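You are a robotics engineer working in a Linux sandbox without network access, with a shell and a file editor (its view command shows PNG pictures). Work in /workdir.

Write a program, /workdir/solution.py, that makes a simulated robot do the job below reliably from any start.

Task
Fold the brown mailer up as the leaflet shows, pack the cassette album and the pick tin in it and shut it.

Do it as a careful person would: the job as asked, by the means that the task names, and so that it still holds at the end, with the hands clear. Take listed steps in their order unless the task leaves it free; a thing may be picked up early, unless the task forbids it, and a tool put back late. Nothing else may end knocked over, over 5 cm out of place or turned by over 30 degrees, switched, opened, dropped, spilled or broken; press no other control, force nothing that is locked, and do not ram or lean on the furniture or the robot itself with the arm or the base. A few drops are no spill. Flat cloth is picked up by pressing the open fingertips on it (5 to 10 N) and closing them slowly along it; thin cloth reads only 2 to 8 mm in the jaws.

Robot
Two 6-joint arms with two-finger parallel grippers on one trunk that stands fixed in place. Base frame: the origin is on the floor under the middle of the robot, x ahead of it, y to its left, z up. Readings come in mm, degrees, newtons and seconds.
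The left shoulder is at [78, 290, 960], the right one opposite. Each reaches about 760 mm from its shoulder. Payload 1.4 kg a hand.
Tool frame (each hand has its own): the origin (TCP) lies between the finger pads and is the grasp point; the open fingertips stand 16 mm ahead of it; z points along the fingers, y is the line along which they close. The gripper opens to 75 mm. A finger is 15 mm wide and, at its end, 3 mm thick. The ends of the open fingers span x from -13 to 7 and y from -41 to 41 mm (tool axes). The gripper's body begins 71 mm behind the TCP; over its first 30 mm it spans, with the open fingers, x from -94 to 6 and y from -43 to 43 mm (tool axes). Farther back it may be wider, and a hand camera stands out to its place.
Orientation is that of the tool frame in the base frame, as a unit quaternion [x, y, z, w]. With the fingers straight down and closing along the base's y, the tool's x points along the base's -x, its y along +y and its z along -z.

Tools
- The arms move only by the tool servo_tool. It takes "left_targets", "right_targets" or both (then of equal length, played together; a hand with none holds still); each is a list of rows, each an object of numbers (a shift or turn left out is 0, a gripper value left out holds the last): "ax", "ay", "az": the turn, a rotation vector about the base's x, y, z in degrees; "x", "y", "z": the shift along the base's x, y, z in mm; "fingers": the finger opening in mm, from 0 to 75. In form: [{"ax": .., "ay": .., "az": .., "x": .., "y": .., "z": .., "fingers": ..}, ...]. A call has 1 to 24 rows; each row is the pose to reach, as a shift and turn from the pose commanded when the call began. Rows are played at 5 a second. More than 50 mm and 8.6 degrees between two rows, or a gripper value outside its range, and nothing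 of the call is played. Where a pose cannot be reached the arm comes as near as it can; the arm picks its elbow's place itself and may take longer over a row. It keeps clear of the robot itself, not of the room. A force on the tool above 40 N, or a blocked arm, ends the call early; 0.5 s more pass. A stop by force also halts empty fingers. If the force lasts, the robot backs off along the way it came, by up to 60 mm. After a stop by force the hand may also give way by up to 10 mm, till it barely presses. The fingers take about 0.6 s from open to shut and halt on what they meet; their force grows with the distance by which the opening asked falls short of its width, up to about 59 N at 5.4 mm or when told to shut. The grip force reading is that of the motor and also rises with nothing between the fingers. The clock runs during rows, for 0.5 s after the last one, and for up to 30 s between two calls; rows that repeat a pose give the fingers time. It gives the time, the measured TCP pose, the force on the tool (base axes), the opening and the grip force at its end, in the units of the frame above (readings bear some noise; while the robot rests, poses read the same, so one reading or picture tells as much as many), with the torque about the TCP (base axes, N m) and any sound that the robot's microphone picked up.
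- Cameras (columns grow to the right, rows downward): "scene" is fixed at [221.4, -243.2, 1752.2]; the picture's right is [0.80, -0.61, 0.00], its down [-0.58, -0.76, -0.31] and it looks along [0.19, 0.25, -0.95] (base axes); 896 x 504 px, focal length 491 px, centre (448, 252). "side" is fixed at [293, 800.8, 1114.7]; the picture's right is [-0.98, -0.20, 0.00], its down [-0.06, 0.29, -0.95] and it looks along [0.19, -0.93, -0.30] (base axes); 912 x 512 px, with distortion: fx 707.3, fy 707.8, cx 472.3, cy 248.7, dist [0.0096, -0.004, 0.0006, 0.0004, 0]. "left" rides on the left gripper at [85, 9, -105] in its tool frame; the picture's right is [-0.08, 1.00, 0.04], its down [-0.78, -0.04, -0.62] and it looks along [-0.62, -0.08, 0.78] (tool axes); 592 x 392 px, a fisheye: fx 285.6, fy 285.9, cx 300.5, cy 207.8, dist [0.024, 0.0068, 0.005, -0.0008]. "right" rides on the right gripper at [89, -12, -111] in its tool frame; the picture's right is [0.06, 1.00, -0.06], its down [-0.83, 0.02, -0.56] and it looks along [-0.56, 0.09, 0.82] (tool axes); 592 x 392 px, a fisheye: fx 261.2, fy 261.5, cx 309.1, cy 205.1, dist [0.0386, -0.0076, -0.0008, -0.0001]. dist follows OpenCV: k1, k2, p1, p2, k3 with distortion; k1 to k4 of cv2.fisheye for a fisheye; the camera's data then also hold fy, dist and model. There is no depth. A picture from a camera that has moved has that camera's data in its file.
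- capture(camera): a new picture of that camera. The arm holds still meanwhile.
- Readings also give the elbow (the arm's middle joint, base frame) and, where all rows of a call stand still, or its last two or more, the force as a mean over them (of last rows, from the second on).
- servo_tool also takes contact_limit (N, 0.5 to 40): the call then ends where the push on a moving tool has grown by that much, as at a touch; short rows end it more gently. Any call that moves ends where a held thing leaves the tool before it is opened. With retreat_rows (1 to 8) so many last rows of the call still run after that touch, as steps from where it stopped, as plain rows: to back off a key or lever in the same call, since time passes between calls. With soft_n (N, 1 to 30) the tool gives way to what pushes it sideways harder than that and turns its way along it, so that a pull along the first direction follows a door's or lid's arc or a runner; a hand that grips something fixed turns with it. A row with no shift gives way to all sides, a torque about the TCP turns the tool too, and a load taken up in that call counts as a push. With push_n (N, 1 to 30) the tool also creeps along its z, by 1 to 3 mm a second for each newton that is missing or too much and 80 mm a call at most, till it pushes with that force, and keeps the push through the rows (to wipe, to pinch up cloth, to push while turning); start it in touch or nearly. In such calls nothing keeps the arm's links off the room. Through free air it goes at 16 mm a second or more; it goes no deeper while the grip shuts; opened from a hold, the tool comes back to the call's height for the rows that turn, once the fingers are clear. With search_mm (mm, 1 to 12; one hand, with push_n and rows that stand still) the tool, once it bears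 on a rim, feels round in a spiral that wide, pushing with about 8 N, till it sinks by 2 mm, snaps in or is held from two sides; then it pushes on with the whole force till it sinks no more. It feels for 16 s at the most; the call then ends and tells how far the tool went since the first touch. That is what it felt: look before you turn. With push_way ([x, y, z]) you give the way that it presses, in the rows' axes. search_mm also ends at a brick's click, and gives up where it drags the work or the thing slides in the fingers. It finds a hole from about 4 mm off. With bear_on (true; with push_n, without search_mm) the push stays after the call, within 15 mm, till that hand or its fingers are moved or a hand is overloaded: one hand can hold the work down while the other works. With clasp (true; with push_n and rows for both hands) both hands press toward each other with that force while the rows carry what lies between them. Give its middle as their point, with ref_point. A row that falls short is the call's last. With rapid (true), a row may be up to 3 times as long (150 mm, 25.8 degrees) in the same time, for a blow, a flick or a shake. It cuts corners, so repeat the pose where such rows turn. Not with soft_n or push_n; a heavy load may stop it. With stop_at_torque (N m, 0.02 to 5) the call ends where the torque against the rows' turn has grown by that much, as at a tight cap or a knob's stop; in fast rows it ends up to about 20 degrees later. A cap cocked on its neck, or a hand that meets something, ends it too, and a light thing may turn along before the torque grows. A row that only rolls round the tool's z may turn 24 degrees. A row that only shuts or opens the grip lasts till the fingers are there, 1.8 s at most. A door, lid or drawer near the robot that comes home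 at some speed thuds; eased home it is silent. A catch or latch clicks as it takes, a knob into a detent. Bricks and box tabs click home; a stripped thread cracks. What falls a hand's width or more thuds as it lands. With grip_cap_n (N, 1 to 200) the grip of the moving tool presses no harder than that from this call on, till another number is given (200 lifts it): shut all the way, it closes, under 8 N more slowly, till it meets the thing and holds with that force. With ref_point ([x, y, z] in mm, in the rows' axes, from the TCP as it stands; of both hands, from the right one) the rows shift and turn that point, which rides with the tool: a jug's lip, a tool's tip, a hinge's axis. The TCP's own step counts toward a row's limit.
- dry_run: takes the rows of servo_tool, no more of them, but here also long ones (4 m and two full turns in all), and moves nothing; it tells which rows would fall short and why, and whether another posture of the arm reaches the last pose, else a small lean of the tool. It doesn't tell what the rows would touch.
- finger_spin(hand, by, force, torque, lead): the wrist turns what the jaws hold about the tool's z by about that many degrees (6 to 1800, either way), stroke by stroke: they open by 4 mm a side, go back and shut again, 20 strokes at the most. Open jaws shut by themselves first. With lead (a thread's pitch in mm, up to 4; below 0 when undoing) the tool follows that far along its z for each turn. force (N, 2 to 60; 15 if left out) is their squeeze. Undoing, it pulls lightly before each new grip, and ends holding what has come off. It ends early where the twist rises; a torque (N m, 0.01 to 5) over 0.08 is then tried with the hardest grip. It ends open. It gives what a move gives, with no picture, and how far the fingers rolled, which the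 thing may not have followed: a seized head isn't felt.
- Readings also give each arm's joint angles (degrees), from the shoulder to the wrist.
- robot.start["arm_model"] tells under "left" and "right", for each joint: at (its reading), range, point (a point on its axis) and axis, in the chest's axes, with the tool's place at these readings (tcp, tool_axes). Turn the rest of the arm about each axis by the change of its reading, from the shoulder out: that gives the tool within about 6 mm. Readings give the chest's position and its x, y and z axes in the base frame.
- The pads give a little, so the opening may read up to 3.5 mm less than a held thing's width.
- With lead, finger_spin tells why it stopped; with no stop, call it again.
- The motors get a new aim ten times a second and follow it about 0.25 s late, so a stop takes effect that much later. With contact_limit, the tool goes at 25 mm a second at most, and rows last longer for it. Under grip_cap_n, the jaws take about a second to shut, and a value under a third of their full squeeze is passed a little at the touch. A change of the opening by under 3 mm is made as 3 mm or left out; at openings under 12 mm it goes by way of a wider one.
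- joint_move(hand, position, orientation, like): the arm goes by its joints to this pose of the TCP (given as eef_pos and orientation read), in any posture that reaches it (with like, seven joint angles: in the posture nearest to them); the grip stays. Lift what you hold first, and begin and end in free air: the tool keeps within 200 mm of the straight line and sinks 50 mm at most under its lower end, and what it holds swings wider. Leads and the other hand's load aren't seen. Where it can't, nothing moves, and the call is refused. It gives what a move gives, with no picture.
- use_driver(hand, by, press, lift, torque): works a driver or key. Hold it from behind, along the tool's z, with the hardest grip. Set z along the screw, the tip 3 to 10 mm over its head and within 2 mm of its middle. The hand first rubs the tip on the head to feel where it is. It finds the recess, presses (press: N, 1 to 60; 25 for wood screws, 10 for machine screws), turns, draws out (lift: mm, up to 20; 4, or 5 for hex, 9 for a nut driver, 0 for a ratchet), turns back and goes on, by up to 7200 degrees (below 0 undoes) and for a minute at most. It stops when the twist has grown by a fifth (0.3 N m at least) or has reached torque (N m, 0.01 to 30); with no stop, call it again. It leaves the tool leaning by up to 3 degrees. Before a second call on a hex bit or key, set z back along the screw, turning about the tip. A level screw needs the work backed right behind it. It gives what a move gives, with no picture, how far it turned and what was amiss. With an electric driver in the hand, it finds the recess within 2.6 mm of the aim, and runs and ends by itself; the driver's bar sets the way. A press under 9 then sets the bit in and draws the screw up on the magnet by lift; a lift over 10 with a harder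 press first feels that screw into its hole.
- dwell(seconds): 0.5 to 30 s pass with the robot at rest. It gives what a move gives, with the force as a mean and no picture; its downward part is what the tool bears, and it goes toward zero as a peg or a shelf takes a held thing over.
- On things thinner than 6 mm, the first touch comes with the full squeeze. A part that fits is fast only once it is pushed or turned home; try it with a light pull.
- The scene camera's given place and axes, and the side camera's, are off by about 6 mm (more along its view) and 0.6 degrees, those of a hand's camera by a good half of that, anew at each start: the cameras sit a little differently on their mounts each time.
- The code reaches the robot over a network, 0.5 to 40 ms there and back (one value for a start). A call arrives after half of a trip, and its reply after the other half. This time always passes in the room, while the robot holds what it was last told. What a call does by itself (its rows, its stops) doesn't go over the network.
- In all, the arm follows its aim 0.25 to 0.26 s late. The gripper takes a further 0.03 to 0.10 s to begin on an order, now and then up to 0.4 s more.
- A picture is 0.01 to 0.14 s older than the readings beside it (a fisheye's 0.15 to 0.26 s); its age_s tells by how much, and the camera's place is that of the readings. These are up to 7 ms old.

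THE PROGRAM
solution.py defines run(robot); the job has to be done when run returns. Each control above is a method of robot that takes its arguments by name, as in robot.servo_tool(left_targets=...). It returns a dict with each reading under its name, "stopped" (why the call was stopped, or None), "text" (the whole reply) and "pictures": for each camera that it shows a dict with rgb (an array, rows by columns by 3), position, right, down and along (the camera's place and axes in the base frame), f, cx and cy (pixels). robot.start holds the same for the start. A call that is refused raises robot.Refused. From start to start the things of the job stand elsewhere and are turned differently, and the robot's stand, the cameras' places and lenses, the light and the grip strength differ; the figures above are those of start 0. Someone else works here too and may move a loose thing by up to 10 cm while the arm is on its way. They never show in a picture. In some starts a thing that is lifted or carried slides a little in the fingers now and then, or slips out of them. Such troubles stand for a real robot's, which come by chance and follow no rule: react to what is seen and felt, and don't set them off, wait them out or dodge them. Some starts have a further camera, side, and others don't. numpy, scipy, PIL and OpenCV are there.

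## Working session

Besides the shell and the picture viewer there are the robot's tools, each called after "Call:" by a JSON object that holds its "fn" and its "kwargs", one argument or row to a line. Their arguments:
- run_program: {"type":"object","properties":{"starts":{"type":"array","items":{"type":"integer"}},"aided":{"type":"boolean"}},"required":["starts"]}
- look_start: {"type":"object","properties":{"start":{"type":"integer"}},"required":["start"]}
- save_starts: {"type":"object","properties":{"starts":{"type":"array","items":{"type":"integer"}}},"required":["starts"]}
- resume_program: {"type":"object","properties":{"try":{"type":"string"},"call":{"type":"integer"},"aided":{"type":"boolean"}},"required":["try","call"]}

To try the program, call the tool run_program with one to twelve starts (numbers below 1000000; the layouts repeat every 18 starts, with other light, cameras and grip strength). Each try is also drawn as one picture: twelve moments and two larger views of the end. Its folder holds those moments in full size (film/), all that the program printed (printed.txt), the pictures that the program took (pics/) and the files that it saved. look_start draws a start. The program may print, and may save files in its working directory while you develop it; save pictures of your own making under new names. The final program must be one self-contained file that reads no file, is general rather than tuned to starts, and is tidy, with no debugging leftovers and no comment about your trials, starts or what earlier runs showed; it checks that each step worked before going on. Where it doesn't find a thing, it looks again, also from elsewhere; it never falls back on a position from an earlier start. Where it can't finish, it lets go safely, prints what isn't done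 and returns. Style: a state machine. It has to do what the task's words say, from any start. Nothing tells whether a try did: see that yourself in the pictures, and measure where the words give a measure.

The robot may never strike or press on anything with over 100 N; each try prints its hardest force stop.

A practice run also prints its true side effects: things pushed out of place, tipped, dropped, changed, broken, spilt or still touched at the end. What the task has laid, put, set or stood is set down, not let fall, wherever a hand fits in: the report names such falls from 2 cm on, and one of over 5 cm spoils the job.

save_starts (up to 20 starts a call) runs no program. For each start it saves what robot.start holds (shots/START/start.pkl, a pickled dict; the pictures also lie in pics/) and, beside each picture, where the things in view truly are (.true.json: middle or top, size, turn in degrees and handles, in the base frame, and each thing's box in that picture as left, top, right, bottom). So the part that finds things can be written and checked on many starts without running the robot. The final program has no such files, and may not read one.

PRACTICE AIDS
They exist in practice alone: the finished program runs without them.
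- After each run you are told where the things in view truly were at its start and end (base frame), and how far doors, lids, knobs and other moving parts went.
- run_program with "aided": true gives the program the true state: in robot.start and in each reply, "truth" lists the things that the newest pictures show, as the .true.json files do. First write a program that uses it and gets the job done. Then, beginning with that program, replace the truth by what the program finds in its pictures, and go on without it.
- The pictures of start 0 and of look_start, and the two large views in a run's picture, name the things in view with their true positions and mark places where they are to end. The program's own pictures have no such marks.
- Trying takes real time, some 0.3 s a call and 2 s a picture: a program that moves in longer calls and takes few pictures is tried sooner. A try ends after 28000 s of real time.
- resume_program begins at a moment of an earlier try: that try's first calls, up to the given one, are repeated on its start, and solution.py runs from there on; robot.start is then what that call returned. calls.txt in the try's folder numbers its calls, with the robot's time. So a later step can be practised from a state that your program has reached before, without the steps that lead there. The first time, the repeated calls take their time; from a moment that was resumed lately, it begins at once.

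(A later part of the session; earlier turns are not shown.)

```bash
cd /workdir && wc -l src/* dev/* && cat src/a_geometry.py src/b_model.py
```

```text
  134 src/a_geometry.py
  118 src/b_model.py
  268 src/c_vision.py
  127 src/d_motion.py
  116 src/e_job.py
   15 dev/build.sh
    9 dev/e1.py
   22 dev/e2.py
   19 dev/e3.py
    8 dev/fitk.py
   25 dev/fitkin.py
   66 dev/harness.py
    2 dev/last.sh
  137 dev/lib0.py
    8 dev/mk.sh
   14 dev/mont.py
   25 dev/t1.py
   15 dev/t2.py
   23 dev/t3.py
   31 dev/t4.py
   23 dev/t5.py
   14 dev/t6.py
   21 dev/t7.py
   31 dev/t8.py
   25 dev/t9.py
   52 dev/vis0.py
 1348 total
import cv2
import numpy as np
from scipy.spatial.transform import Rotation

HANDS = ("left", "right")
SIDE = {"left": 1, "right": -1}
HAND = {1: "left", -1: "right"}
UP = np.array([0.0, 0.0, 1.0])


class Failed(Exception):
    """A step did not have the effect that it should have."""


# ---------------------------------------------------------------- geometry

def sin(degrees):
    return np.sin(np.radians(degrees))


def cos(degrees):
    return np.cos(np.radians(degrees))


def atan(y, x):
    return np.degrees(np.arctan2(y, x))


def unit(v):
    v = np.asarray(v, float)
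    return v / (np.linalg.norm(v, axis=-1, keepdims=True) + 1e-12)


def rot(axis, degrees):
    c, s = cos(degrees), sin(degrees)
    if axis == "x":
        return np.array([[1, 0, 0], [0, c, -s], [0, s, c]])
    if axis == "y":
        return np.array([[c, 0, s], [0, 1, 0], [-s, 0, c]])
    return np.array([[c, -s, 0], [s, c, 0], [0, 0, 1]])


def turn(vector):
    """The matrix of a rotation vector in degrees."""
    return Rotation.from_rotvec(np.radians(vector)).as_matrix()


def turn_vector(matrix):
    return np.degrees(Rotation.from_matrix(matrix).as_rotvec())


def frame(z, x):
    """Axes with the given z, and an x as near as can be to the given one."""
    z = unit(z)
    x = unit(np.asarray(x, float) - z * np.dot(x, z))
    return np.column_stack([x, np.cross(z, x), z])


# ---------------------------------------------------------------- the arms

JOINT_RANGE = np.array([[-148, 173], [-88, 118], [2, 175], [-88, 88], [2, 178], [-118, 118]])
STIFFNESS = np.array([330, 350, 330, 17, 16, 10.0])             # N m per radian
FRICTION_LAG = np.array([0.15, 0.27, 0.27, 0.42, 0.45, 0.45])   # degrees
WORK_MIDDLE = np.array([380.0, 0, 780])
WRIST_TO_TCP = np.array([44, 0, 166.9])
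UPPER_ARM, FOREARM, WRIST_LINK, ELBOW_BEND = 264.0, 252.24, 73.9, 13.76


def forward(side, q):
    """TCP, tool axes, and each joint's point and axis."""
    point, axes = np.array([60.0, side * 300, 960]), np.eye(3)
    chain = (("z", -side, 0, (20, 0, 0)), ("y", 1, 0, (0, 0, UPPER_ARM)), ("y", 1, 0, (-60, 0, 245)),
             ("y", 1, 0, (0, 0, WRIST_LINK)), ("x", -side, 90, (0, 0, 0)), ("z", -side, 0, WRIST_TO_TCP))
    points, spins = [], []
    for angle, (axis, sign, zero, link) in zip(q, chain):
        points.append(point)
        spins.append(sign * axes[:, "xyz".index(axis)])
        axes = axes @ rot(axis, sign * (angle - zero))
        point = point + axes @ link
    return point, axes, np.array(points), np.array(spins)


def inverse(side, tcp, axes):
    """Joint angles for a tool pose, and how far the nearest limit is."""
    wrist = tcp - axes @ WRIST_TO_TCP - [60, side * 300, 960]
    yaw = atan(wrist[1], wrist[0])
    rest = rot("z", -yaw) @ axes
    pitch = atan(rest[0, 2], rest[2, 2]) % 360
    rest = rot("y", -pitch) @ rest
    swing = atan(-rest[1, 2], rest[2, 2])
    rest = rot("x", -swing) @ rest
    out = np.hypot(wrist[0], wrist[1]) - 20 - WRIST_LINK * sin(pitch)
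    up = wrist[2] - WRIST_LINK * cos(pitch)
    span = np.hypot(out, up)
    elbow = np.degrees(np.arccos(np.clip(
        (span ** 2 - UPPER_ARM ** 2 - FOREARM ** 2) / (2 * UPPER_ARM * FOREARM), -1, 1)))
    shoulder = atan(out, up) - atan(FOREARM * sin(elbow), UPPER_ARM + FOREARM * cos(elbow))
    q = np.array([-side * yaw, shoulder, elbow + ELBOW_BEND, pitch - shoulder - elbow - ELBOW_BEND,
                  90 - side * swing, -side * atan(rest[1, 0], rest[0, 0])])
    return q, min(np.min(q - JOINT_RANGE[:, 0]), np.min(JOINT_RANGE[:, 1] - q), UPPER_ARM + FOREARM - span)


def levers(side, q, at):
    """How a point of the tool moves with each joint, in metres per radian."""
    tcp, axes, points, spins = forward(side, q)
    return np.cross(spins, tcp + axes @ at - points) / 1000


def beam_clearance(side, q):
    """How far camera, hand and wrist are from the beam that carries the arms."""
    tcp, axes, points, _ = forward(side, q)
    balls = np.array([tcp + axes @ [95, 0, -123], tcp + axes @ [-64, 0, -39], points[3], points[4]])
    beyond = np.maximum([balls[:, 0] - 135, np.abs(balls[:, 2] - 823) - 24], 0)
    return np.min(np.hypot(*beyond) - [42, 104, 82, 62])


def joint_error(hand, q, values):
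    """By how much the joints differ from their readings: an offset, and sag under the arm's weight."""
    error = values[hand + " joints"]
    return error[:6] - 5 * error[6:12] * levers(SIDE[hand], q, (0, 0, -100))[:, 2]


def true_pose(hand, readings, values):
    """Where the tool truly is at these joint readings."""
    shift, lean = values[hand + " joints"][12:15], turn(values[hand + " joints"][15:])
    tcp, axes = forward(SIDE[hand], readings + joint_error(hand, readings, values))[:2]
    return WORK_MIDDLE + shift + lean @ (tcp - WORK_MIDDLE), lean @ axes


def readings_for(hand, tcp, axes, values):
    """The joint readings at which the tool truly has this pose, and how far the nearest limit is."""
    shift, lean = values[hand + " joints"][12:15], turn(values[hand + " joints"][15:])
    q, margin = inverse(SIDE[hand], WORK_MIDDLE + (tcp - WORK_MIDDLE - shift) @ lean, lean.T @ axes)
    return q - joint_error(hand, q, values), min(margin, beam_clearance(SIDE[hand], q) / 2)


# ---------------------------------------------------------------- the mailer
# Its own axes: u from the front wall toward the lid, v to the left, z up from the table.

CARD = 3.0
RIM = 6.6
CUT, CREASE, SLOT = range(3)


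class Panel:
    """A panel of the flat blank. Its outline begins and ends on its crease."""

    def __init__(self, parent, outline, bare=()):
        self.parent = parent
        self.outline = np.array(outline, float)
        self.bare = bare
        along = unit(self.outline[-1] - self.outline[0])
        away = self.outline.mean(0) - self.outline[0]
        self.out = np.append(unit(away - along * (away @ along)), 0)
        self.axis = np.cross(self.out, UP)
        self.pivot = np.append((self.outline[0] + self.outline[-1]) / 2, CARD / 2)


def cut_blank(size):
    """The panels of a blank with this half length, half width and wall height."""
    a, b, h = size
    ear, top, wing = a - 3.3, b + h - 1, a - 11
    ear_end, lid_end, rim, end = ear + 0.92 * b, top + 2 * b - 5, a + h + RIM, a + 2 * h + 2.5
    flap = 0.83 * h
    tuck = [(lid_end, wing - 2), (lid_end + 0.6 * flap, wing - 2), (lid_end + 0.88 * flap, wing - 7.5),
            (lid_end + flap, wing - 20)]
    panels = {
        "base": Panel(None, [(-b, a), (b, a), (b, -a), (-b, -a)], (0, 1, 2)),
        "front": Panel("base", [(-b, ear), (-top, ear), (-top, 12), (-top, -12), (-top, -ear), (-b, -ear)], (0, 2, 4)),
        "back": Panel("base", [(b, ear), (top, ear), (top, -ear), (b, -ear)], (0, 1, 2)),
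        "lid": Panel("back", [(top, wing), (lid_end, wing), (lid_end, -wing), (top, -wing)], (0, 1, 2)),
        "tuck": Panel("lid", tuck + [(u, -v) for u, v in tuck[::-1]]),
    }
    ear_shape = np.array([(b + 3, ear), (b + 3, ear_end - 4), (b + 7, ear_end), (b + 0.68 * h, ear_end),
                          (top - 3.5, ear + 0.55 * b), (top - 2, ear)])
    wing_shape = np.array([(top + 3, wing), (top + 0.1 * h, wing + 0.26 * flap), (top + 0.25 * h, wing + 0.54 * flap),
                           (top + 0.49 * h, wing + 0.79 * flap), (top + 0.83 * h, wing + flap),
                           (lid_end - 0.45 * h, wing + flap), (lid_end - 0.14 * h, wing)])
    outer_shape = np.array([(-b - 1.5, a), (-b - 1.5, a + h), (b + 1.5, a + h), (b + 1.5, a)])
    rim_shape = np.array([(2.5 - b, a + h), (2.5 - b, rim), (b - 2.5, rim), (b - 2.5, a + h)])
    inner_shape = np.array([(2.5 - b, rim), (5 - b, end), (12 - 0.52 * b, end), (0.52 * b - 12, end),
                            (b - 5, end), (b - 2.5, rim)])
    for hand, s in SIDE.items():
        panels[hand + " front ear"] = Panel("front", ear_shape * [-1, s])
        panels[hand + " back ear"] = Panel("back", ear_shape * [1, s])
        panels[hand + " wing"] = Panel("lid", wing_shape * [1, s])
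        panels[hand + " outer"] = Panel("base", outer_shape * [1, s], (1,))
        panels[hand + " rim"] = Panel(hand + " outer", rim_shape * [1, s], (0, 1, 2))
        panels[hand + " inner"] = Panel(hand + " rim", inner_shape * [1, s], (1, 3))
    return panels


USUAL_SIZE = np.array([96.0, 59.0, 57.5])
USUAL_BLANK = cut_blank(USUAL_SIZE)
FOLDS = list(USUAL_BLANK)[1:]


def place_panels(values):
    """The panels, and for each the turn and shift that take it from the flat blank into the room."""
    panels = cut_blank(values["size"])
    places = {"base": (rot("z", values["place"][2]), np.append(values["place"][:2], values["table"]))}
    for name in FOLDS:
        panel = panels[name]
        axes, origin = places[panel.parent]
        folded = axes @ turn(panel.axis * values[name])
        places[name] = (folded, origin + (axes - folded) @ panel.pivot)
    return panels, places


def mailer_lines(values):
    """Points along cuts, creases and slots: place, outward way, face normal, kind and panel."""
    panels, places = place_panels(values)
    a, b, _ = values["size"]
    points, outward, normals, kinds, owners = [], [], [], [], []
    for number, (name, panel) in enumerate(panels.items()):
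        corners, usual = panel.outline, USUAL_BLANK[name].outline
        lines = [(corners[i], corners[i + 1], CUT, np.hypot(*(usual[i] - usual[i + 1])) // 7)
                 for i in range(len(corners) - 1) if i not in panel.bare]
        if panel.parent:
            lines.append((corners[-1], corners[0], CREASE, np.hypot(*(usual[0] - usual[-1])) // 10))
        else:
            lines += [(np.array([u - 9, v]), np.array([u + 9, v]), SLOT, 4)
                      for u in (-0.52 * b, 0.52 * b) for v in (RIM - a, a - RIM)]
        axes, origin = places[name]
        for start, end, kind, count in lines:
            count = int(count)
            way = end - start
            out = np.array([way[1], -way[0]]) / np.hypot(*way)
            out *= np.sign(out @ (start - corners.mean(0)))
            flat = start + np.outer((np.arange(count) + 0.5) / max(count, 1), way)
            points.append(origin + flat @ axes[:, :2].T + axes[:, 2] * CARD / 2)
            outward += [axes[:, :2] @ out] * count
            normals += [axes[:, 2]] * count
            kinds += [kind] * count
            owners += [number] * count
    return np.vstack(points), np.array(outward), np.array(normals), np.array(kinds), np.array(owners)


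def hidden_by_mailer(values, eye, points):
    """Which points have a panel between them and the eye."""
    panels, places = place_panels(values)
    hidden = np.zeros(len(points), bool)
    for name, panel in panels.items():
        axes, origin = places[name]
        start, way = (points - origin) @ axes, unit(eye - points) @ axes
        depth = CARD / 2 - start[:, 2]
        distance = depth / (way[:, 2] + 1e-9)
        hit = (start + way * distance[:, None])[:, None, :2] - panel.outline
        sides = unit(np.roll(panel.outline, -1, 0) - panel.outline)
        inside = hit[..., 0] * sides[:, 1] - hit[..., 1] * sides[:, 0]
        hidden |= (distance > 0) & (np.abs(depth) > 1) & ((inside.min(1) > -1) | (inside.max(1) < 1))
    return hidden
```

```bash
cd /workdir && cat src/c_vision.py
```

```text
# ---------------------------------------------------------------- pictures

DIRECTIONS = 8
FINGER_APEX = np.array([5.6, 1.6, 14.3])


def sample(image, pixels):
    pixels = np.asarray(pixels, np.float32)
    return cv2.remap(image, pixels[..., 0], pixels[..., 1], cv2.INTER_LINEAR, borderValue=0)


class View:
    """One picture with its lens. `joints` is given for a camera that rides on a hand."""

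    def __init__(self, camera, picture, joints=None):
        self.camera, self.lens, self.joints = camera, picture, joints
        self.name = f"view {id(self)}"
        self.eye = np.array(picture["position"], float)
        self.axes = frame(picture["along"], picture["right"])
        if joints is not None:
            tcp, axes = forward(SIDE[camera], joints)[:2]
            self.eye, self.axes = (self.eye - tcp) @ axes, axes.T @ self.axes
        rgb = cv2.GaussianBlur(picture["rgb"].astype(np.float32), (0, 0), 0.7)
        self.colour = np.log(rgb + 6) @ np.float32([[0.4, 2, 0], [0.45, -2, -1.5], [0.15, 0, 1.5]])
        self.colour[..., 1:] = cv2.GaussianBlur(self.colour[..., 1:], (0, 0), 1.0)
        light = cv2.morphologyEx(rgb.max(2), cv2.MORPH_CLOSE, np.ones((9, 9)))
        self.lit = cv2.erode((light > 0.35 * np.percentile(light, 75)).astype(np.float32), np.ones((5, 5)))

    def pose(self, values):
        """Where the camera truly is."""
        mount = values[self.camera + " camera"]
        eye, axes = self.eye + self.axes @ mount[:3], self.axes @ turn(mount[3:])
        if self.joints is None:
            return eye, axes
        tcp, tool = true_pose(self.camera, self.joints + values.get(self.name, 0), values)
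        return tcp + tool @ eye, tool @ axes

    def project(self, pose, points):
        x, y, z = np.moveaxis((points - pose[0]) @ pose[1], -1, 0)
        lens, k = self.lens, self.lens.get("dist")
        if lens.get("model") == "fisheye":
            radius = np.hypot(x, y) + 1e-9
            angle = np.arctan2(radius, z)
            scale = angle * np.polyval([k[3], k[2], k[1], k[0], 1], np.minimum(angle, 1.5) ** 2) / radius
            x, y = x * scale, y * scale
        else:
            x, y = x / np.maximum(z, 1), y / np.maximum(z, 1)
            if k is not None:
                r = np.minimum(x * x + y * y, 2)
                scale = np.polyval([k[4], k[1], k[0], 1], r)
                x, y = (x * scale + 2 * k[2] * x * y + k[3] * (r + 2 * x * x),
                        y * scale + 2 * k[3] * x * y + k[2] * (r + 2 * y * y))
        return np.stack([lens["f"] * x + lens["cx"], lens.get("fy", lens["f"]) * y + lens["cy"]], -1)

    def edge_maps(self, radius):
        """For each direction: how much more edge there is within the radius than round about."""
        gx, gy = (cv2.Sobel(self.colour, cv2.CV_32F, i, 1 - i, scale=1 / 8) for i in (1, 0))
        slopes = [np.linalg.norm(gx * cos(a) + gy * sin(a), axis=2) for a in np.arange(DIRECTIONS) * 180 / DIRECTIONS]
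        disc = cv2.getStructuringElement(cv2.MORPH_ELLIPSE, (2 * radius + 1,) * 2)
        maps = []
        for i, along in enumerate(slopes):
            edge = np.maximum(slopes[i - DIRECTIONS // 2] - 1.5 * along - 0.006, 0).astype(np.float32)
            edge = cv2.GaussianBlur(cv2.dilate(edge / (edge + 0.03) * self.lit, disc), (0, 0), 0.5 + radius / 2)
            edge -= cv2.blur(edge, (31 + 4 * radius,) * 2) * self.lit
            edge[[0, -1]] = edge[:, [0, -1]] = 0
            maps.append(edge)
        return np.array(maps)

    def edge_scores(self, maps, pose, points, tangents):
        pixels = self.project(pose, points)
        way = self.project(pose, points + tangents) - pixels
        direction = np.rint(np.arctan2(way[..., 1], way[..., 0]) * DIRECTIONS / np.pi).astype(int) % DIRECTIONS
        column, row = np.moveaxis(np.clip(np.rint(pixels), 0, np.array(maps.shape[:0:-1]) - 1).astype(int), -1, 0)
        return maps[direction, row, column]

    def match(self, values, lines, reach):
        """Finds the mailer's lines within reach of where they should be: numbers, pixels, normals."""
        pose = self.pose(values)
        points, outward, normals, kinds, _ = lines
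        pixels = self.project(pose, points)
        along = unit(self.project(pose, points + np.cross(normals, outward)) - pixels)
        across = along[:, ::-1] * [1, -1]
        scale = ((self.project(pose, points + outward) - pixels) * across).sum(1)
        across *= np.sign(scale)[:, None]
        half = np.abs(((self.project(pose, points + normals * CARD / 2) - pixels) * across).sum(1))
        dark = (kinds != CUT) | ((((pose[0] - points) * outward).sum(1) > 0) & (half > 0.3))
        half = np.where(kinds == CUT, half, 2 * np.abs(scale))[:, None]
        steps = np.arange(-reach - 1, reach + 1.5, 0.5)

        def read(image, offset):
            spots = pixels[:, None] + (steps + offset)[..., None] * across[:, None]
            return np.mean([sample(image, spots + k * along[:, None]) for k in (-3, -1, 1, 3)], 0)

        inside, outside = read(self.colour, -half - 1.5), read(self.colour, half + 1.5)
        middle = (read(self.colour, -half / 2) + read(self.colour, half / 2))[..., 0] / 2
        ridge = np.minimum(inside, outside)[..., 0] * 0.6 + (inside + outside)[..., 0] * 0.2 - middle
        step = np.linalg.norm(read(self.colour, half + 1) - read(self.colour, half - 1), axis=2) - 0.03
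        strength = np.where(dark[:, None], ridge, step)
        liking = np.maximum(strength, 0) * np.exp(-0.7 * (steps / reach) ** 2)
        peaks = (strength[:, 1:-1] >= strength[:, :-2]) & (strength[:, 1:-1] > strength[:, 2:])
        i, k = np.arange(len(points)), (liking[:, 1:-1] * peaks).argmax(1) + 1
        before, best, after = strength[i, k - 1], strength[i, k], strength[i, k + 1]
        offset = steps[k] + 0.25 * (before - after) / (before - 2 * best + after - 1e-9)
        good = peaks[i, k - 1] & (best > 0.025) & (read(self.lit, 0 * half)[i, k] > 0.99)
        good &= ~hidden_by_mailer(values, pose[0], points)
        if good.any():
            tint = inside[i, k, 1:]
            good &= np.linalg.norm(tint - np.median(tint[good], 0), axis=1) < 0.3
        return i[good], (pixels + across * offset[:, None])[good], across[good]

    def fingertips(self, opening):
        """The pixels of the two fingertips, which stand dark against the card."""
        light = cv2.resize(self.colour[..., 0], None, fx=4, fy=4, interpolation=cv2.INTER_CUBIC)
        found = []
        for s in (-1, 1):
            apex = FINGER_APEX * [1, s, 1] + [0, s * opening / 2, 0]
            pixel, root = self.project((self.eye, self.axes), np.array([apex, apex - [5, 0, 15]]))
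            left, top = (4 * pixel - 100).astype(int)
            patch = light[top:top + 240, left:left + 200]
            dark = patch < np.log(np.exp(np.percentile(patch, [4, 60])).mean())
            _, labels, stats, _ = cv2.connectedComponentsWithStats(dark.astype(np.uint8))
            spots = (np.argwhere(labels == 1 + stats[1:, 4].argmax())[:, ::-1] + [left, top] - 1.5) / 4
            height = spots @ unit(pixel - root)
            found.append(spots[height > height.max() - 1.5].mean(0))
        return np.array(found)


class Belief:
    """What is known of the arms, the cameras and the mailer: named values with their covariance."""

    def __init__(self):
        self.values, self.cov = {}, np.zeros((0, 0))
        self.random = np.random.default_rng(0)
        self.set("place", [375, 0, 0], [70, 100, 20])
        self.set("table", 740, 12)
        self.set("size", USUAL_SIZE, [5, 4, 3])
        for name in FOLDS:
            self.set(name, 0, 0)
        for camera in ("scene", "side"):
            self.set(camera + " camera", np.zeros(6), [6, 6, 12, 0.6, 0.6, 0.6])
        for hand in HANDS:
            self.set(hand + " camera", np.zeros(6), [4, 4, 6, 0.4, 0.4, 0.4])
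            self.set(hand + " joints", [0] * 6 + [0, 0.25, 0, 0.6, 1, 0.4] + [0] * 6,
                     [0.8, 0.8, 0.8, 2.5, 2.5, 3] + [0, 0.2, 0.3, 0.5, 0.5, 0.5] + [10, 6, 5, 0.4, 0.5, 0])

    def __getitem__(self, name):
        value = self.values[name]
        return value[0] if len(value) == 1 else value

    def slots(self, *names):
        owners = np.array([name for name, value in self.values.items() for _ in value])
        return np.concatenate([np.flatnonzero(owners == name) for name in names])

    def drop(self, name):
        if name in self.values:
            slots = self.slots(name)
            self.cov = np.delete(np.delete(self.cov, slots, 0), slots, 1)
            del self.values[name]

    def set(self, name, value, spread):
        self.drop(name)
        self.values[name] = np.array(value, float, ndmin=1)
        self.cov = np.pad(self.cov, (0, len(self.values[name])))
        self.doubt(name, spread)

    def doubt(self, name, spread):
        slots = self.slots(name)
        self.cov[slots, slots] += np.square(spread)

    def spread(self, name):
        return np.sqrt(np.diag(self.cov)[self.slots(name)])

    def moved(self, change):
        ends = np.cumsum([len(value) for value in self.values.values()])
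        return {name: value + change[end - len(value):end] for (name, value), end in zip(self.values.items(), ends)}

    def slopes(self, function, names):
        """A function's value, and its derivatives by those of the named values that are in doubt."""
        value = function(self.values)
        slopes = np.zeros(value.shape + (len(self.cov),))
        for slot in self.slots(*names):
            if self.cov[slot, slot] > 0:
                slopes[..., slot] = (function(self.moved(0.01 * (np.arange(len(self.cov)) == slot))) - value) / 0.01
        return value, slopes

    def seen_from(self, view, points, slopes):
        """Points of the room and their derivatives, in a camera's axes."""
        names = [name for name in (view.camera + " camera", view.camera + " joints", view.name) if name in self.values]
        pose, pose_slopes = self.slopes(lambda values: np.vstack(view.pose(values)), names)
        return ((points - pose[0]) @ pose[1:],
                pose[1:].T @ (slopes - pose_slopes[0]) + np.tensordot(points - pose[0], pose_slopes[1:], 1))

    def weigh(self, slopes, misses, noise, done):
        """The change that best explains the misses, outliers apart, and the covariance after it."""
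        change = np.zeros(len(self.cov))
        for _ in range(5):
            weighted = slopes.T / (4 * (noise ** 2 + (misses - slopes @ change) ** 2))
            cov = np.linalg.solve(np.eye(len(change)) + self.cov @ (weighted @ slopes), self.cov)
            change = cov @ (weighted @ (misses + slopes @ done)) - done
        return change, (cov + cov.T) / 2

    def learn_fingertips(self, view, opening):
        def pixels(values):
            mount = values[view.camera + " camera"]
            tips = np.array([FINGER_APEX * [1, s, 1] + [0, s * opening / 2, 0] for s in (-1, 1)])
            return view.project((view.eye + view.axes @ mount[:3], view.axes @ turn(mount[3:])), tips).ravel()

        expected, slopes = self.slopes(pixels, [view.camera + " camera"])
        misses = view.fingertips(opening).ravel() - expected
        if np.abs(misses[:2] - misses[2:]).max() < 14:
            gain = self.cov @ slopes.T @ np.linalg.inv(slopes @ self.cov @ slopes.T + np.eye(4))
            self.values, self.cov = self.moved(gain @ misses), self.cov - gain @ slopes @ self.cov

    def search(self, view, radii, count=2500):
        """Tries many states drawn from the belief, ever more closely, and takes the one that fits the edges best."""
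        level = (np.zeros(3), np.eye(3))
        strengths, ways = np.linalg.eigh(self.cov)
        root = ways * np.sqrt(np.maximum(strengths, 0))
        points, outward, normals, kinds, _ = mailer_lines(self.values)
        eye, axes = view.pose(self.values)
        use = (kinds != CREASE) & ~hidden_by_mailer(self.values, eye, points)
        points, slopes = self.seen_from(view, *self.slopes(lambda v: mailer_lines(v)[0][use], SHAPE))
        tangents = np.cross(normals, outward)[use] @ axes
        slopes = slopes @ root
        angular = np.cross(slopes, (points / (points ** 2).sum(1)[:, None])[..., None], axis=1) * view.lens["f"]
        _, sizes, modes = np.linalg.svd(angular.reshape(-1, len(root)) / np.sqrt(len(points)), full_matrices=False)
        sizes, modes = sizes[:12], modes[:12]
        slopes = (slopes @ modes.T).astype(np.float32)
        draws = self.random.normal(size=(count, 12)) * 1.2 * np.minimum(1, sizes / radii[0])
        for radius in radii:
            maps = view.edge_maps(radius)
            for _ in range(2):
                draws[-1] = 0
                scores = view.edge_scores(maps, level, points + np.tensordot(draws, slopes, (1, 2)), tangents).sum(1)
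                order = np.argsort(0.15 * (draws ** 2).sum(1) - scores)
                best = draws[order[:40]]
                jitter = self.random.normal(size=(960, 12)) * np.minimum(0.4, 0.5 * radius / (sizes + 1e-9))
                draws = np.vstack([best, np.repeat(best, 24, 0) + jitter])
        change = root @ modes.T @ best[0]
        self.values = self.moved(change)
        return change

    def refine(self, views, reaches, done=0):
        """Fits all values to the lines in the views. Gives the numbers of the points that agree, view by view."""
        done = done + np.zeros(len(self.cov))
        level = (np.zeros(3), np.eye(3))
        for reach in reaches:
            lines = mailer_lines(self.values)
            points, point_slopes = self.slopes(lambda values: mailer_lines(values)[0], SHAPE)
            slopes, misses, agreeing = [], [], []
            for view in views:
                numbers, pixels, across = view.match(self.values, lines, reach)
                seen, seen_slopes = self.seen_from(view, points[numbers], point_slopes[numbers])
                expected = view.project(level, seen)
                lens = ((view.project(level, seen[:, None] + 0.01 * np.eye(3)) - expected[:, None]) * across[:, None]).sum(2)
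                slopes.append(np.einsum("ij,ijk->ik", lens / 0.01, seen_slopes))
                misses.append(((pixels - expected) * across).sum(1))
                agreeing.append(numbers[np.abs(misses[-1]) < 1.2])
            change, cov = self.weigh(np.vstack(slopes), np.concatenate(misses), max(0.6, reach / 5), done)
            self.values, done = self.moved(change), done + change
        self.cov = cov
        return agreeing


SHAPE = ["place", "table", "size"] + FOLDS
PLAY = [0.12, 0.12, 0.15, 0.25, 0.25, 0.25]
```

```bash
cd /workdir && cat src/d_motion.py src/e_job.py dev/harness.py dev/build.sh dev/last.sh dev/mont.py
```

```text
# ---------------------------------------------------------------- moving

TIP = np.array([2.0, 0, 15.5])      # between the fingertips, in the tool's axes
NARROW, WIDE = 3, 75                # finger openings


def pointing(ahead=0, inward=0, roll=0):
    """Axes of the left tool. It points down, leaning ahead (u) and inward (-v) by these angles. At roll 0 the
    fingers close along v with the camera in front; at roll 90 they close along u with the camera outside."""
    return rot("y", -ahead) @ rot("x", -inward) @ rot("z", -roll) @ np.diag([-1.0, 1, -1])


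class Way:
    """A waypoint in the mailer's axes, written for the left hand; the right hand takes its mirror image.
    `finger` (-1, 1) puts that fingertip, not the middle, at the point; `force` is what the hand presses with."""

    def __init__(self, point, axes, opening=NARROW, finger=0, force=(0, 0, 0)):
        self.axes, self.opening, self.force = axes, opening, np.array(force, float)
        self.contact = TIP + [0, finger * opening / 2, 0]
        self.tip = np.array(point, float) + axes @ (TIP - self.contact)

    def shifted(self, u=0, v=0, z=0):
        return Way(self.tip + [u, v, z], self.axes, self.opening)


def mirror(hand):
    return np.diag([1.0, SIDE[hand], 1])


class Arms:
    """Plays waypoints on the arms, making up for their errors, their softness and their friction."""

    def __init__(self, robot, belief):
        self.robot, self.belief, self.readings = robot, belief, robot.start
        self.sent, self.aim, self.bend, self.lead, self.opening = {}, {}, {}, {}, {}
        for hand in HANDS:
            self.start_afresh(hand)

    def start_afresh(self, hand):
        self.sent[hand] = self.aim[hand] = self.joints(hand)
        self.bend[hand] = self.lead[hand] = np.zeros(6)
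        self.opening[hand] = float(np.clip(self.readings[hand + "_finger_gap"], 0, WIDE))

    def joints(self, hand):
        axes = Rotation.from_quat(self.readings[hand + "_orientation"]).as_matrix()
        return inverse(SIDE[hand], np.array(self.readings[hand + "_eef_pos"]), axes)[0]

    def mailer_axes(self, hand):
        x, y, yaw = self.belief["place"]
        return np.array([x, y, self.belief["table"]]), rot("z", yaw) @ mirror(hand)

    def from_room(self, hand, point, axes):
        origin, mailer = self.mailer_axes(hand)
        return (point - origin) @ mailer, mailer.T @ axes @ mirror(hand)

    def tip(self, hand):
        """Where the fingertips and the tool's axes are, in the mailer's axes."""
        tcp, axes = true_pose(hand, self.joints(hand), self.belief.values)
        return self.from_room(hand, tcp + axes @ TIP, axes)

    def force(self, hand):
        force = self.readings.get(hand + "_mean force", self.readings[hand + "_wrist_force"])
        return np.array(force) @ self.mailer_axes(hand)[1]

    def solve(self, hand, way):
        origin, mailer = self.mailer_axes(hand)
        tcp = origin + mailer @ (way.tip - way.axes @ TIP)
        return readings_for(hand, tcp, mailer @ way.axes @ mirror(hand), self.belief.values)

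    def margin(self, hand, ways):
        return min(self.solve(hand, way)[1] for way in ways)

    def stretch(self, hand, way):
        """The straight stretch from the present aim to a waypoint: its length, its turn, and a function along it."""
        side, first, last = SIDE[hand], self.aim[hand], self.solve(hand, way)[0]
        torques = levers(side, last, mirror(hand) @ way.contact) @ self.mailer_axes(hand)[1] @ way.force
        bends = self.bend[hand], np.degrees(torques / STIFFNESS)
        openings = self.opening[hand], way.opening
        poses = [forward(side, first + share * (last - first))[:2] for share in np.linspace(0, 1, 5)]
        swing = 4 * max(np.linalg.norm(turn_vector(a[1].T @ b[1])) for a, b in zip(poses, poses[1:]))

        def advance(share):
            axes = forward(side, first + share * (last - first))[1]
            q = inverse(side, poses[0][0] + share * (poses[-1][0] - poses[0][0]), axes)[0]
            self.lead[hand] = np.clip(self.lead[hand] + 2 * (q - self.aim[hand]), -FRICTION_LAG, FRICTION_LAG)
            self.aim[hand], self.bend[hand] = q, bends[0] + share * (bends[1] - bends[0])
            self.opening[hand] = openings[0] + share * (openings[1] - openings[0])
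            return q + self.lead[hand] + self.bend[hand], self.opening[hand]

        length = max(np.linalg.norm(poses[-1][0] - poses[0][0]), 3 * np.abs(bends[1] - bends[0]).max(),
                     abs(openings[1] - openings[0]) / 2)
        return length, swing + np.linalg.norm(bends[1] - bends[0]), advance

    def move(self, paths, step=35, hold=0):
        """Goes through each hand's waypoints, by `step` mm a row at most, then stands for `hold` rows."""
        rows = {hand: [] for hand in paths}
        for i in range(max(map(len, paths.values()))):
            stretches = {hand: self.stretch(hand, path[min(i, len(path) - 1)]) for hand, path in paths.items()}
            count = int(max(max(length / step, swing / 6.5) for length, swing, _ in stretches.values())) + 1
            for hand, (_, _, advance) in stretches.items():
                rows[hand] += [advance((k + 1) / count) for k in range(count)]
        rows = {hand: row + row[-1:] * hold for hand, row in rows.items()}
        for first in range(0, len(next(iter(rows.values()))), 24):
            self.play({hand: row[first:first + 24] for hand, row in rows.items()})

    def play(self, rows):
        targets = {}
        for hand in rows:
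            start, start_axes = forward(SIDE[hand], self.sent[hand])[:2]
            targets[hand + "_targets"] = []
            for q, opening in rows[hand]:
                tcp, axes = forward(SIDE[hand], q)[:2]
                numbers = [*(tcp - start), *turn_vector(axes @ start_axes.T), np.clip(opening, 0, WIDE)]
                targets[hand + "_targets"].append(dict(zip(("x", "y", "z", "ax", "ay", "az", "fingers"), map(float, numbers))))
        try:
            self.readings = self.robot.servo_tool(**targets)
            trouble = self.readings["stopped"]
        except self.robot.Refused as refusal:
            trouble = str(refusal)
        for hand in rows:
            self.sent[hand] = rows[hand][-1][0]
            if trouble:
                self.start_afresh(hand)
        if trouble:
            raise Failed(f"a move was stopped: {trouble}")


# ---------------------------------------------------------------- the job

OTHER = {"left": "right", "right": "left"}
PIN_FORCE = 18


class Job:
    def __init__(self, robot):
        self.robot, self.belief = robot, Belief()
        self.arms = Arms(robot, self.belief)

    # ------------------------------------------------------------ looking

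    def take(self, camera):
        picture = self.robot.capture(camera=camera)["pictures"][camera]
        return View(camera, picture, self.arms.joints(camera) if camera in HANDS else None)

    def look(self, *cameras, fingertips=False):
        """Brings the belief up to date from these cameras. Gives how many points of the mailer agree."""
        count = 0
        for camera in cameras:
            view = self.take(camera)
            if fingertips:
                self.belief.learn_fingertips(view, self.arms.readings[camera + "_finger_gap"])
            if camera in HANDS:
                self.belief.set(view.name, np.zeros(6), PLAY)
            count += len(self.belief.refine([view], (6, 3, 2), self.belief.search(view, (8, 4, 2)))[0])
            self.belief.drop(view.name)
        return count

    # ------------------------------------------------------------ small moves

    def here(self, hand):
        return Way(*self.arms.tip(hand), self.arms.opening[hand])

    def leaning(self, hand, path, least=0):
        """The path, as a function of the tool's lean ahead, at the least lean that keeps it within reach."""
        leans = np.arange(least, least + 41, 4)
        margins = [min(self.arms.margin(hand, path(lean)), 5) for lean in leans]
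        return path(leans[np.argmax(margins)])

    def travel(self, hand, way, height, hold=0):
        """Up, across at this height at least, and down to the waypoint."""
        start = self.here(hand)
        self.arms.move({hand: [start.shifted(z=max(height - start.tip[2], 0)),
                               way.shifted(z=max(height - way.tip[2], 0)), way]}, hold=hold)

    def parked(self, hand):
        point = np.array([280, SIDE[hand] * 420, 930])
        return Way(*self.arms.from_room(hand, point, pointing()), WIDE)

    def pin(self, hand, way, height=40):
        """Presses the card onto the table with both fingertips."""
        self.travel(hand, way.shifted(z=12), height)
        self.arms.move({hand: [way, Way(way.tip, way.axes, way.opening, force=(0, 0, -PIN_FORCE))]}, 6, hold=3)

    def unpin(self, hand, height=30):
        way = self.here(hand)
        self.arms.move({hand: [way, way.shifted(z=6), way.shifted(z=height)]}, 20)

    def hook(self, hand, hinge, out, length, axes, angle, opening=55, lean=18):
        """Sets a fingertip on the table by a flat panel's edge, presses on the edge and takes it up.
        A first small lift leaves the edge a little off the table, where the second has a sure hold."""
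        hinge, out = np.array([*hinge, 0.0]), np.array([*out, 0.0])
        finger = np.sign(axes[:, 1] @ out)

        def at(radius, rise, push=0, down=0):
            way = out * cos(rise) + UP * sin(rise)
            leant = turn(np.cross(UP, out) * (7 + lean * min(rise / 50, 1))) @ axes
            return Way(hinge + radius * way, leant, opening, finger, -push * way - down * UP)

        self.travel(hand, at(length + 4, 0).shifted(z=12), 60)
        seat = [at(length + 4, 0), at(length + 4, 0, 0, 4), at(length, 0, 10, 4), at(length, 0, 7), at(length, 12, 7)]
        self.arms.move({hand: seat + [at(length + 4, 10)] + seat}, 5)
        self.arms.move({hand: [at(length, rise, 7 * cos(min(rise, 75))) for rise in np.linspace(20, angle, 7)]}, 10, hold=8)
        self.arms.move({hand: [at(length, rise) for rise in np.linspace(angle, 30, 4)] + [at(length + 15, 30)]}, 15, hold=4)

    # ------------------------------------------------------------ states

    def survey(self):
        self.arms.move({hand: [self.parked(hand)] for hand in HANDS}, hold=2)
        view = self.take("scene")
        self.belief.refine([view], (5, 3, 2, 2), self.belief.search(view, (5, 3, 2), 8000))

    def calibrate(self):
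        stations = (((-20, 100, 160), 5, 10, 30), ((10, 90, 90), 0, 30, 90), ((140, 75, 70), 30, 0, 0),
                    ((110, 110, 125), 10, 45, 20), ((20, 140, 110), 5, -10, 70))
        for number, (point, ahead, inward, roll) in enumerate(stations):
            paths = {hand: self.leaning(hand, lambda lean: [Way(point, pointing(lean, inward, roll), WIDE)], ahead)
                     for hand in HANDS}
            self.arms.move(paths, hold=5)
            self.look(*HANDS, fingertips=number in (0, 2))

    def hook_wing(self):
        a, b, h = self.belief["size"]
        u = b + 1.83 * h + 9
        self.pin("left", self.leaning("left", lambda lean: [Way((u - 15, 40, CARD), pointing(lean), WIDE)], 5)[0])
        axes = self.leaning("right", lambda lean: [Way((u, a - 30, 50), pointing(lean))], 5)[0].axes
        self.hook("right", (u, a - 11), (0, 1), 0.83 * h, axes, 95)
        self.unpin("left")

    def raise_back(self):
        a, b, h = self.belief["size"]
        self.pin("left", Way((-12, 55, CARD), pointing(0, 20, 90), 65))
        radius = 1.83 * h

        def at(rise, lean, v=a - 2):
            return Way((b + radius * cos(rise), v, 5 + radius * sin(rise)), rot("z", lean) @ pointing(0, 58, lean))

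        lean = 15
        self.travel("right", at(0, lean, a + 45), 60)
        self.arms.move({"right": [at(0, lean)]}, 8, hold=2)
        for first in (0, 20, 50, 80):
            self.arms.move({"right": [at(rise, lean) for rise in np.arange(first + 10, max(first + 21, first and first + 31), 10)]}, 15, hold=2)


# ---- dev harness
import pickle, json, base64, zlib, copy
np.set_printoptions(precision=1,suppress=True,linewidth=200)
_LOG=open('log.txt','w')
def log(*a): print(*a,file=_LOG,flush=True)
_AB={'front wall':'F','back wall':'B','lid':'L','tuck flap':'T'}
def _ab(n):
    n=n.replace('brown mailer ',''); return _AB.get(n) or ''.join(w[0] for w in n.split())
def _v(a): return '('+' '.join(f'{x:.1f}' for x in a)+')'
class Spy:
    def __init__(s,robot,n): s.r=robot; s.n=n; s.start=robot.start; s.Refused=robot.Refused; s.seen={}; s.T={}; s.note(robot.start); s.pics=[]
    def note(s,r):
        for t in r.get('truth',[]): s.T[_ab(t['name'])]=t
    def news(s):
        o=[]
        for k,t in s.T.items():
            x=f"{t['now']:.0f}".replace('-0','0') if 'now' in t else (f"{[int(c) for c in t['centre']]}{t['yaw']:.0f}/{t['tilt']}".replace(' ','') if 'tilt' in t else '0')
            if s.seen.get(k,'0')!=x: o.append(f'{k}={x}')
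            s.seen[k]=x
        return ' '.join(o)
    def __getattr__(s,name):
        def f(**k):
            s.n+=1; r=getattr(s.r,name)(**k); s.note(r)
            ex={a:b for a,b in r.items() if not a.startswith(('left','right','chest')) and a not in('text','t','truth','pictures','stops so far') and b}
            if ex: log('   !!',s.n,str(ex)[:300])
            if 'short' in r.get('text','') or 'near' in r.get('text',''): log('   ??',s.n,[l for l in r['text'].split('\n') if 'short' in l or 'near' in l][:1])
            return r
        return f
_move=Arms.move
def _m(s,paths,*a,**k):
    import sys
    try: _move(s,paths,*a,**k)
    finally:
        o=f"{s.robot.n} {sys._getframe(1).f_code.co_name} "
        for h in paths:
            p=s.tip(h)[0]; m=s.margin(h,paths[h]); o+=f"{h[0]}{_v(p)} e{_v(p-paths[h][-1].tip)} F{_v(s.force(h))} "+(f'M{m:.0f} ' if m<3 else '')
        log(o,s.robot.news()); checkpoint()
Arms.move=_m
_take=Job.take
def _t(s,camera):
    v=_take(s,camera); r=s.robot
    pickle.dump(dict(camera=camera,picture=v.lens,joints=v.joints,values=s.belief.values,cov=s.belief.cov,truth=r.T),open(f'view{r.n:03d}.pkl','wb')); return v
Job.take=_t
_look=Job.look
def _l(s,*a,**k):
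    import sys
    r=_look(s,*a,**k); B=s.belief
    log(s.robot.n,'LOOK',a,_v(B['place']),' '.join(f"{_ab(n)}={B[n]:.0f}"+(f"~{B.spread(n)[0]:.0f}" if B.spread(n)[0]>2 else '') for n in FOLDS if B.spread(n)[0]>0),r if np.isscalar(r) else '','|',s.robot.news()); checkpoint(); return r
Job.look=_l
def checkpoint():
    j=_JOB; st=({k:v for k,v in j.__dict__.items() if k not in('robot','arms','belief')},{k:v for k,v in j.arms.__dict__.items() if k not in('robot','belief','readings')},(j.belief.values,j.belief.cov),j.robot.T)
    pickle.dump(st,open(f'cp{j.robot.n:03d}.pkl','wb'))
def snap(*cams):
    for c in cams: _JOB.take(c)
    log(_JOB.robot.n,'snap',cams,_JOB.robot.news()); checkpoint()
def run(robot):
    global _JOB
    j=_JOB=Job(Spy(robot,RESUME[0] if RESUME else 0))
    if RESUME:
        a,b,c,T=pickle.loads(zlib.decompress(base64.b64decode(RESUME[1]))); j.__dict__.update(a); j.arms.__dict__.update(b); j.belief.values,j.belief.cov=c; j.robot.T={**T,**j.robot.T}
    try: experiment(j)
    except Exception:
        import traceback; log(traceback.format_exc()[-600:]); snap('scene')
    j.robot.seen={}; log('END',j.robot.news())
#!/bin/bash
# usage: build.sh 'python statements on j' [run call]   |   build.sh final
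cd /workdir
cat src/[a-z]_*.py > solution.py
[ "$1" = final ] && exit
python3 - "$@" >> solution.py <<'P'
import sys,glob,base64,zlib
print(open('dev/harness.py').read())
print('def experiment(j):\n    '+sys.argv[1].replace('\n','\n    '))
if len(sys.argv)>2:
    d=glob.glob(f'runs/{sys.argv[2]}*')[0]; n=int(sys.argv[3])
    print('RESUME=',(n,base64.b64encode(zlib.compress(open(f'{d}/cp{n:03d}.pkl','rb').read()))))
else: print('RESUME=None')
P
python3 -m py_compile solution.py
#!/bin/bash
cd /workdir; d=$(ls -d runs/* | tail -1); echo $d; cut -c1-${1:-200} $d/log.txt; ls $d/pics 2>/dev/null | grep png | sed 's/.png//' | tr '\n' ' '
import sys,glob,cv2,numpy as np
# mont.py run cols height names...
d=glob.glob(f'/workdir/runs/{sys.argv[1]}*')[0]; cols=int(sys.argv[2]); H=int(sys.argv[3]); ims=[]
for n in sys.argv[4:]:
    crop=None
    if ':' in n: n,c=n.split(':'); crop=list(map(int,c.split(',')))
    for f in sorted(glob.glob(f'{d}/{n}.png') or glob.glob(f'{d}/pics/{n}.png')):
        im=cv2.imread(f)
        if crop: im=im[crop[1]:crop[3],crop[0]:crop[2]]
        im=cv2.resize(im,(int(im.shape[1]*H/im.shape[0]),H),interpolation=cv2.INTER_AREA if H<im.shape[0] else cv2.INTER_CUBIC)
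        im=(255*(im/255.)**0.75).astype(np.uint8)
        cv2.putText(im,f.split('/')[-1][:-4],(4,16),0,0.5,(0,255,255),1); ims.append(im)
rows=[np.hstack(ims[i:i+cols]) for i in range(0,len(ims),cols)]; W=max(r.shape[1] for r in rows)
cv2.imwrite('/workdir/v/a.png',np.vstack([np.pad(r,((0,0),(0,W-r.shape[1]),(0,0))) for r in rows]))
```

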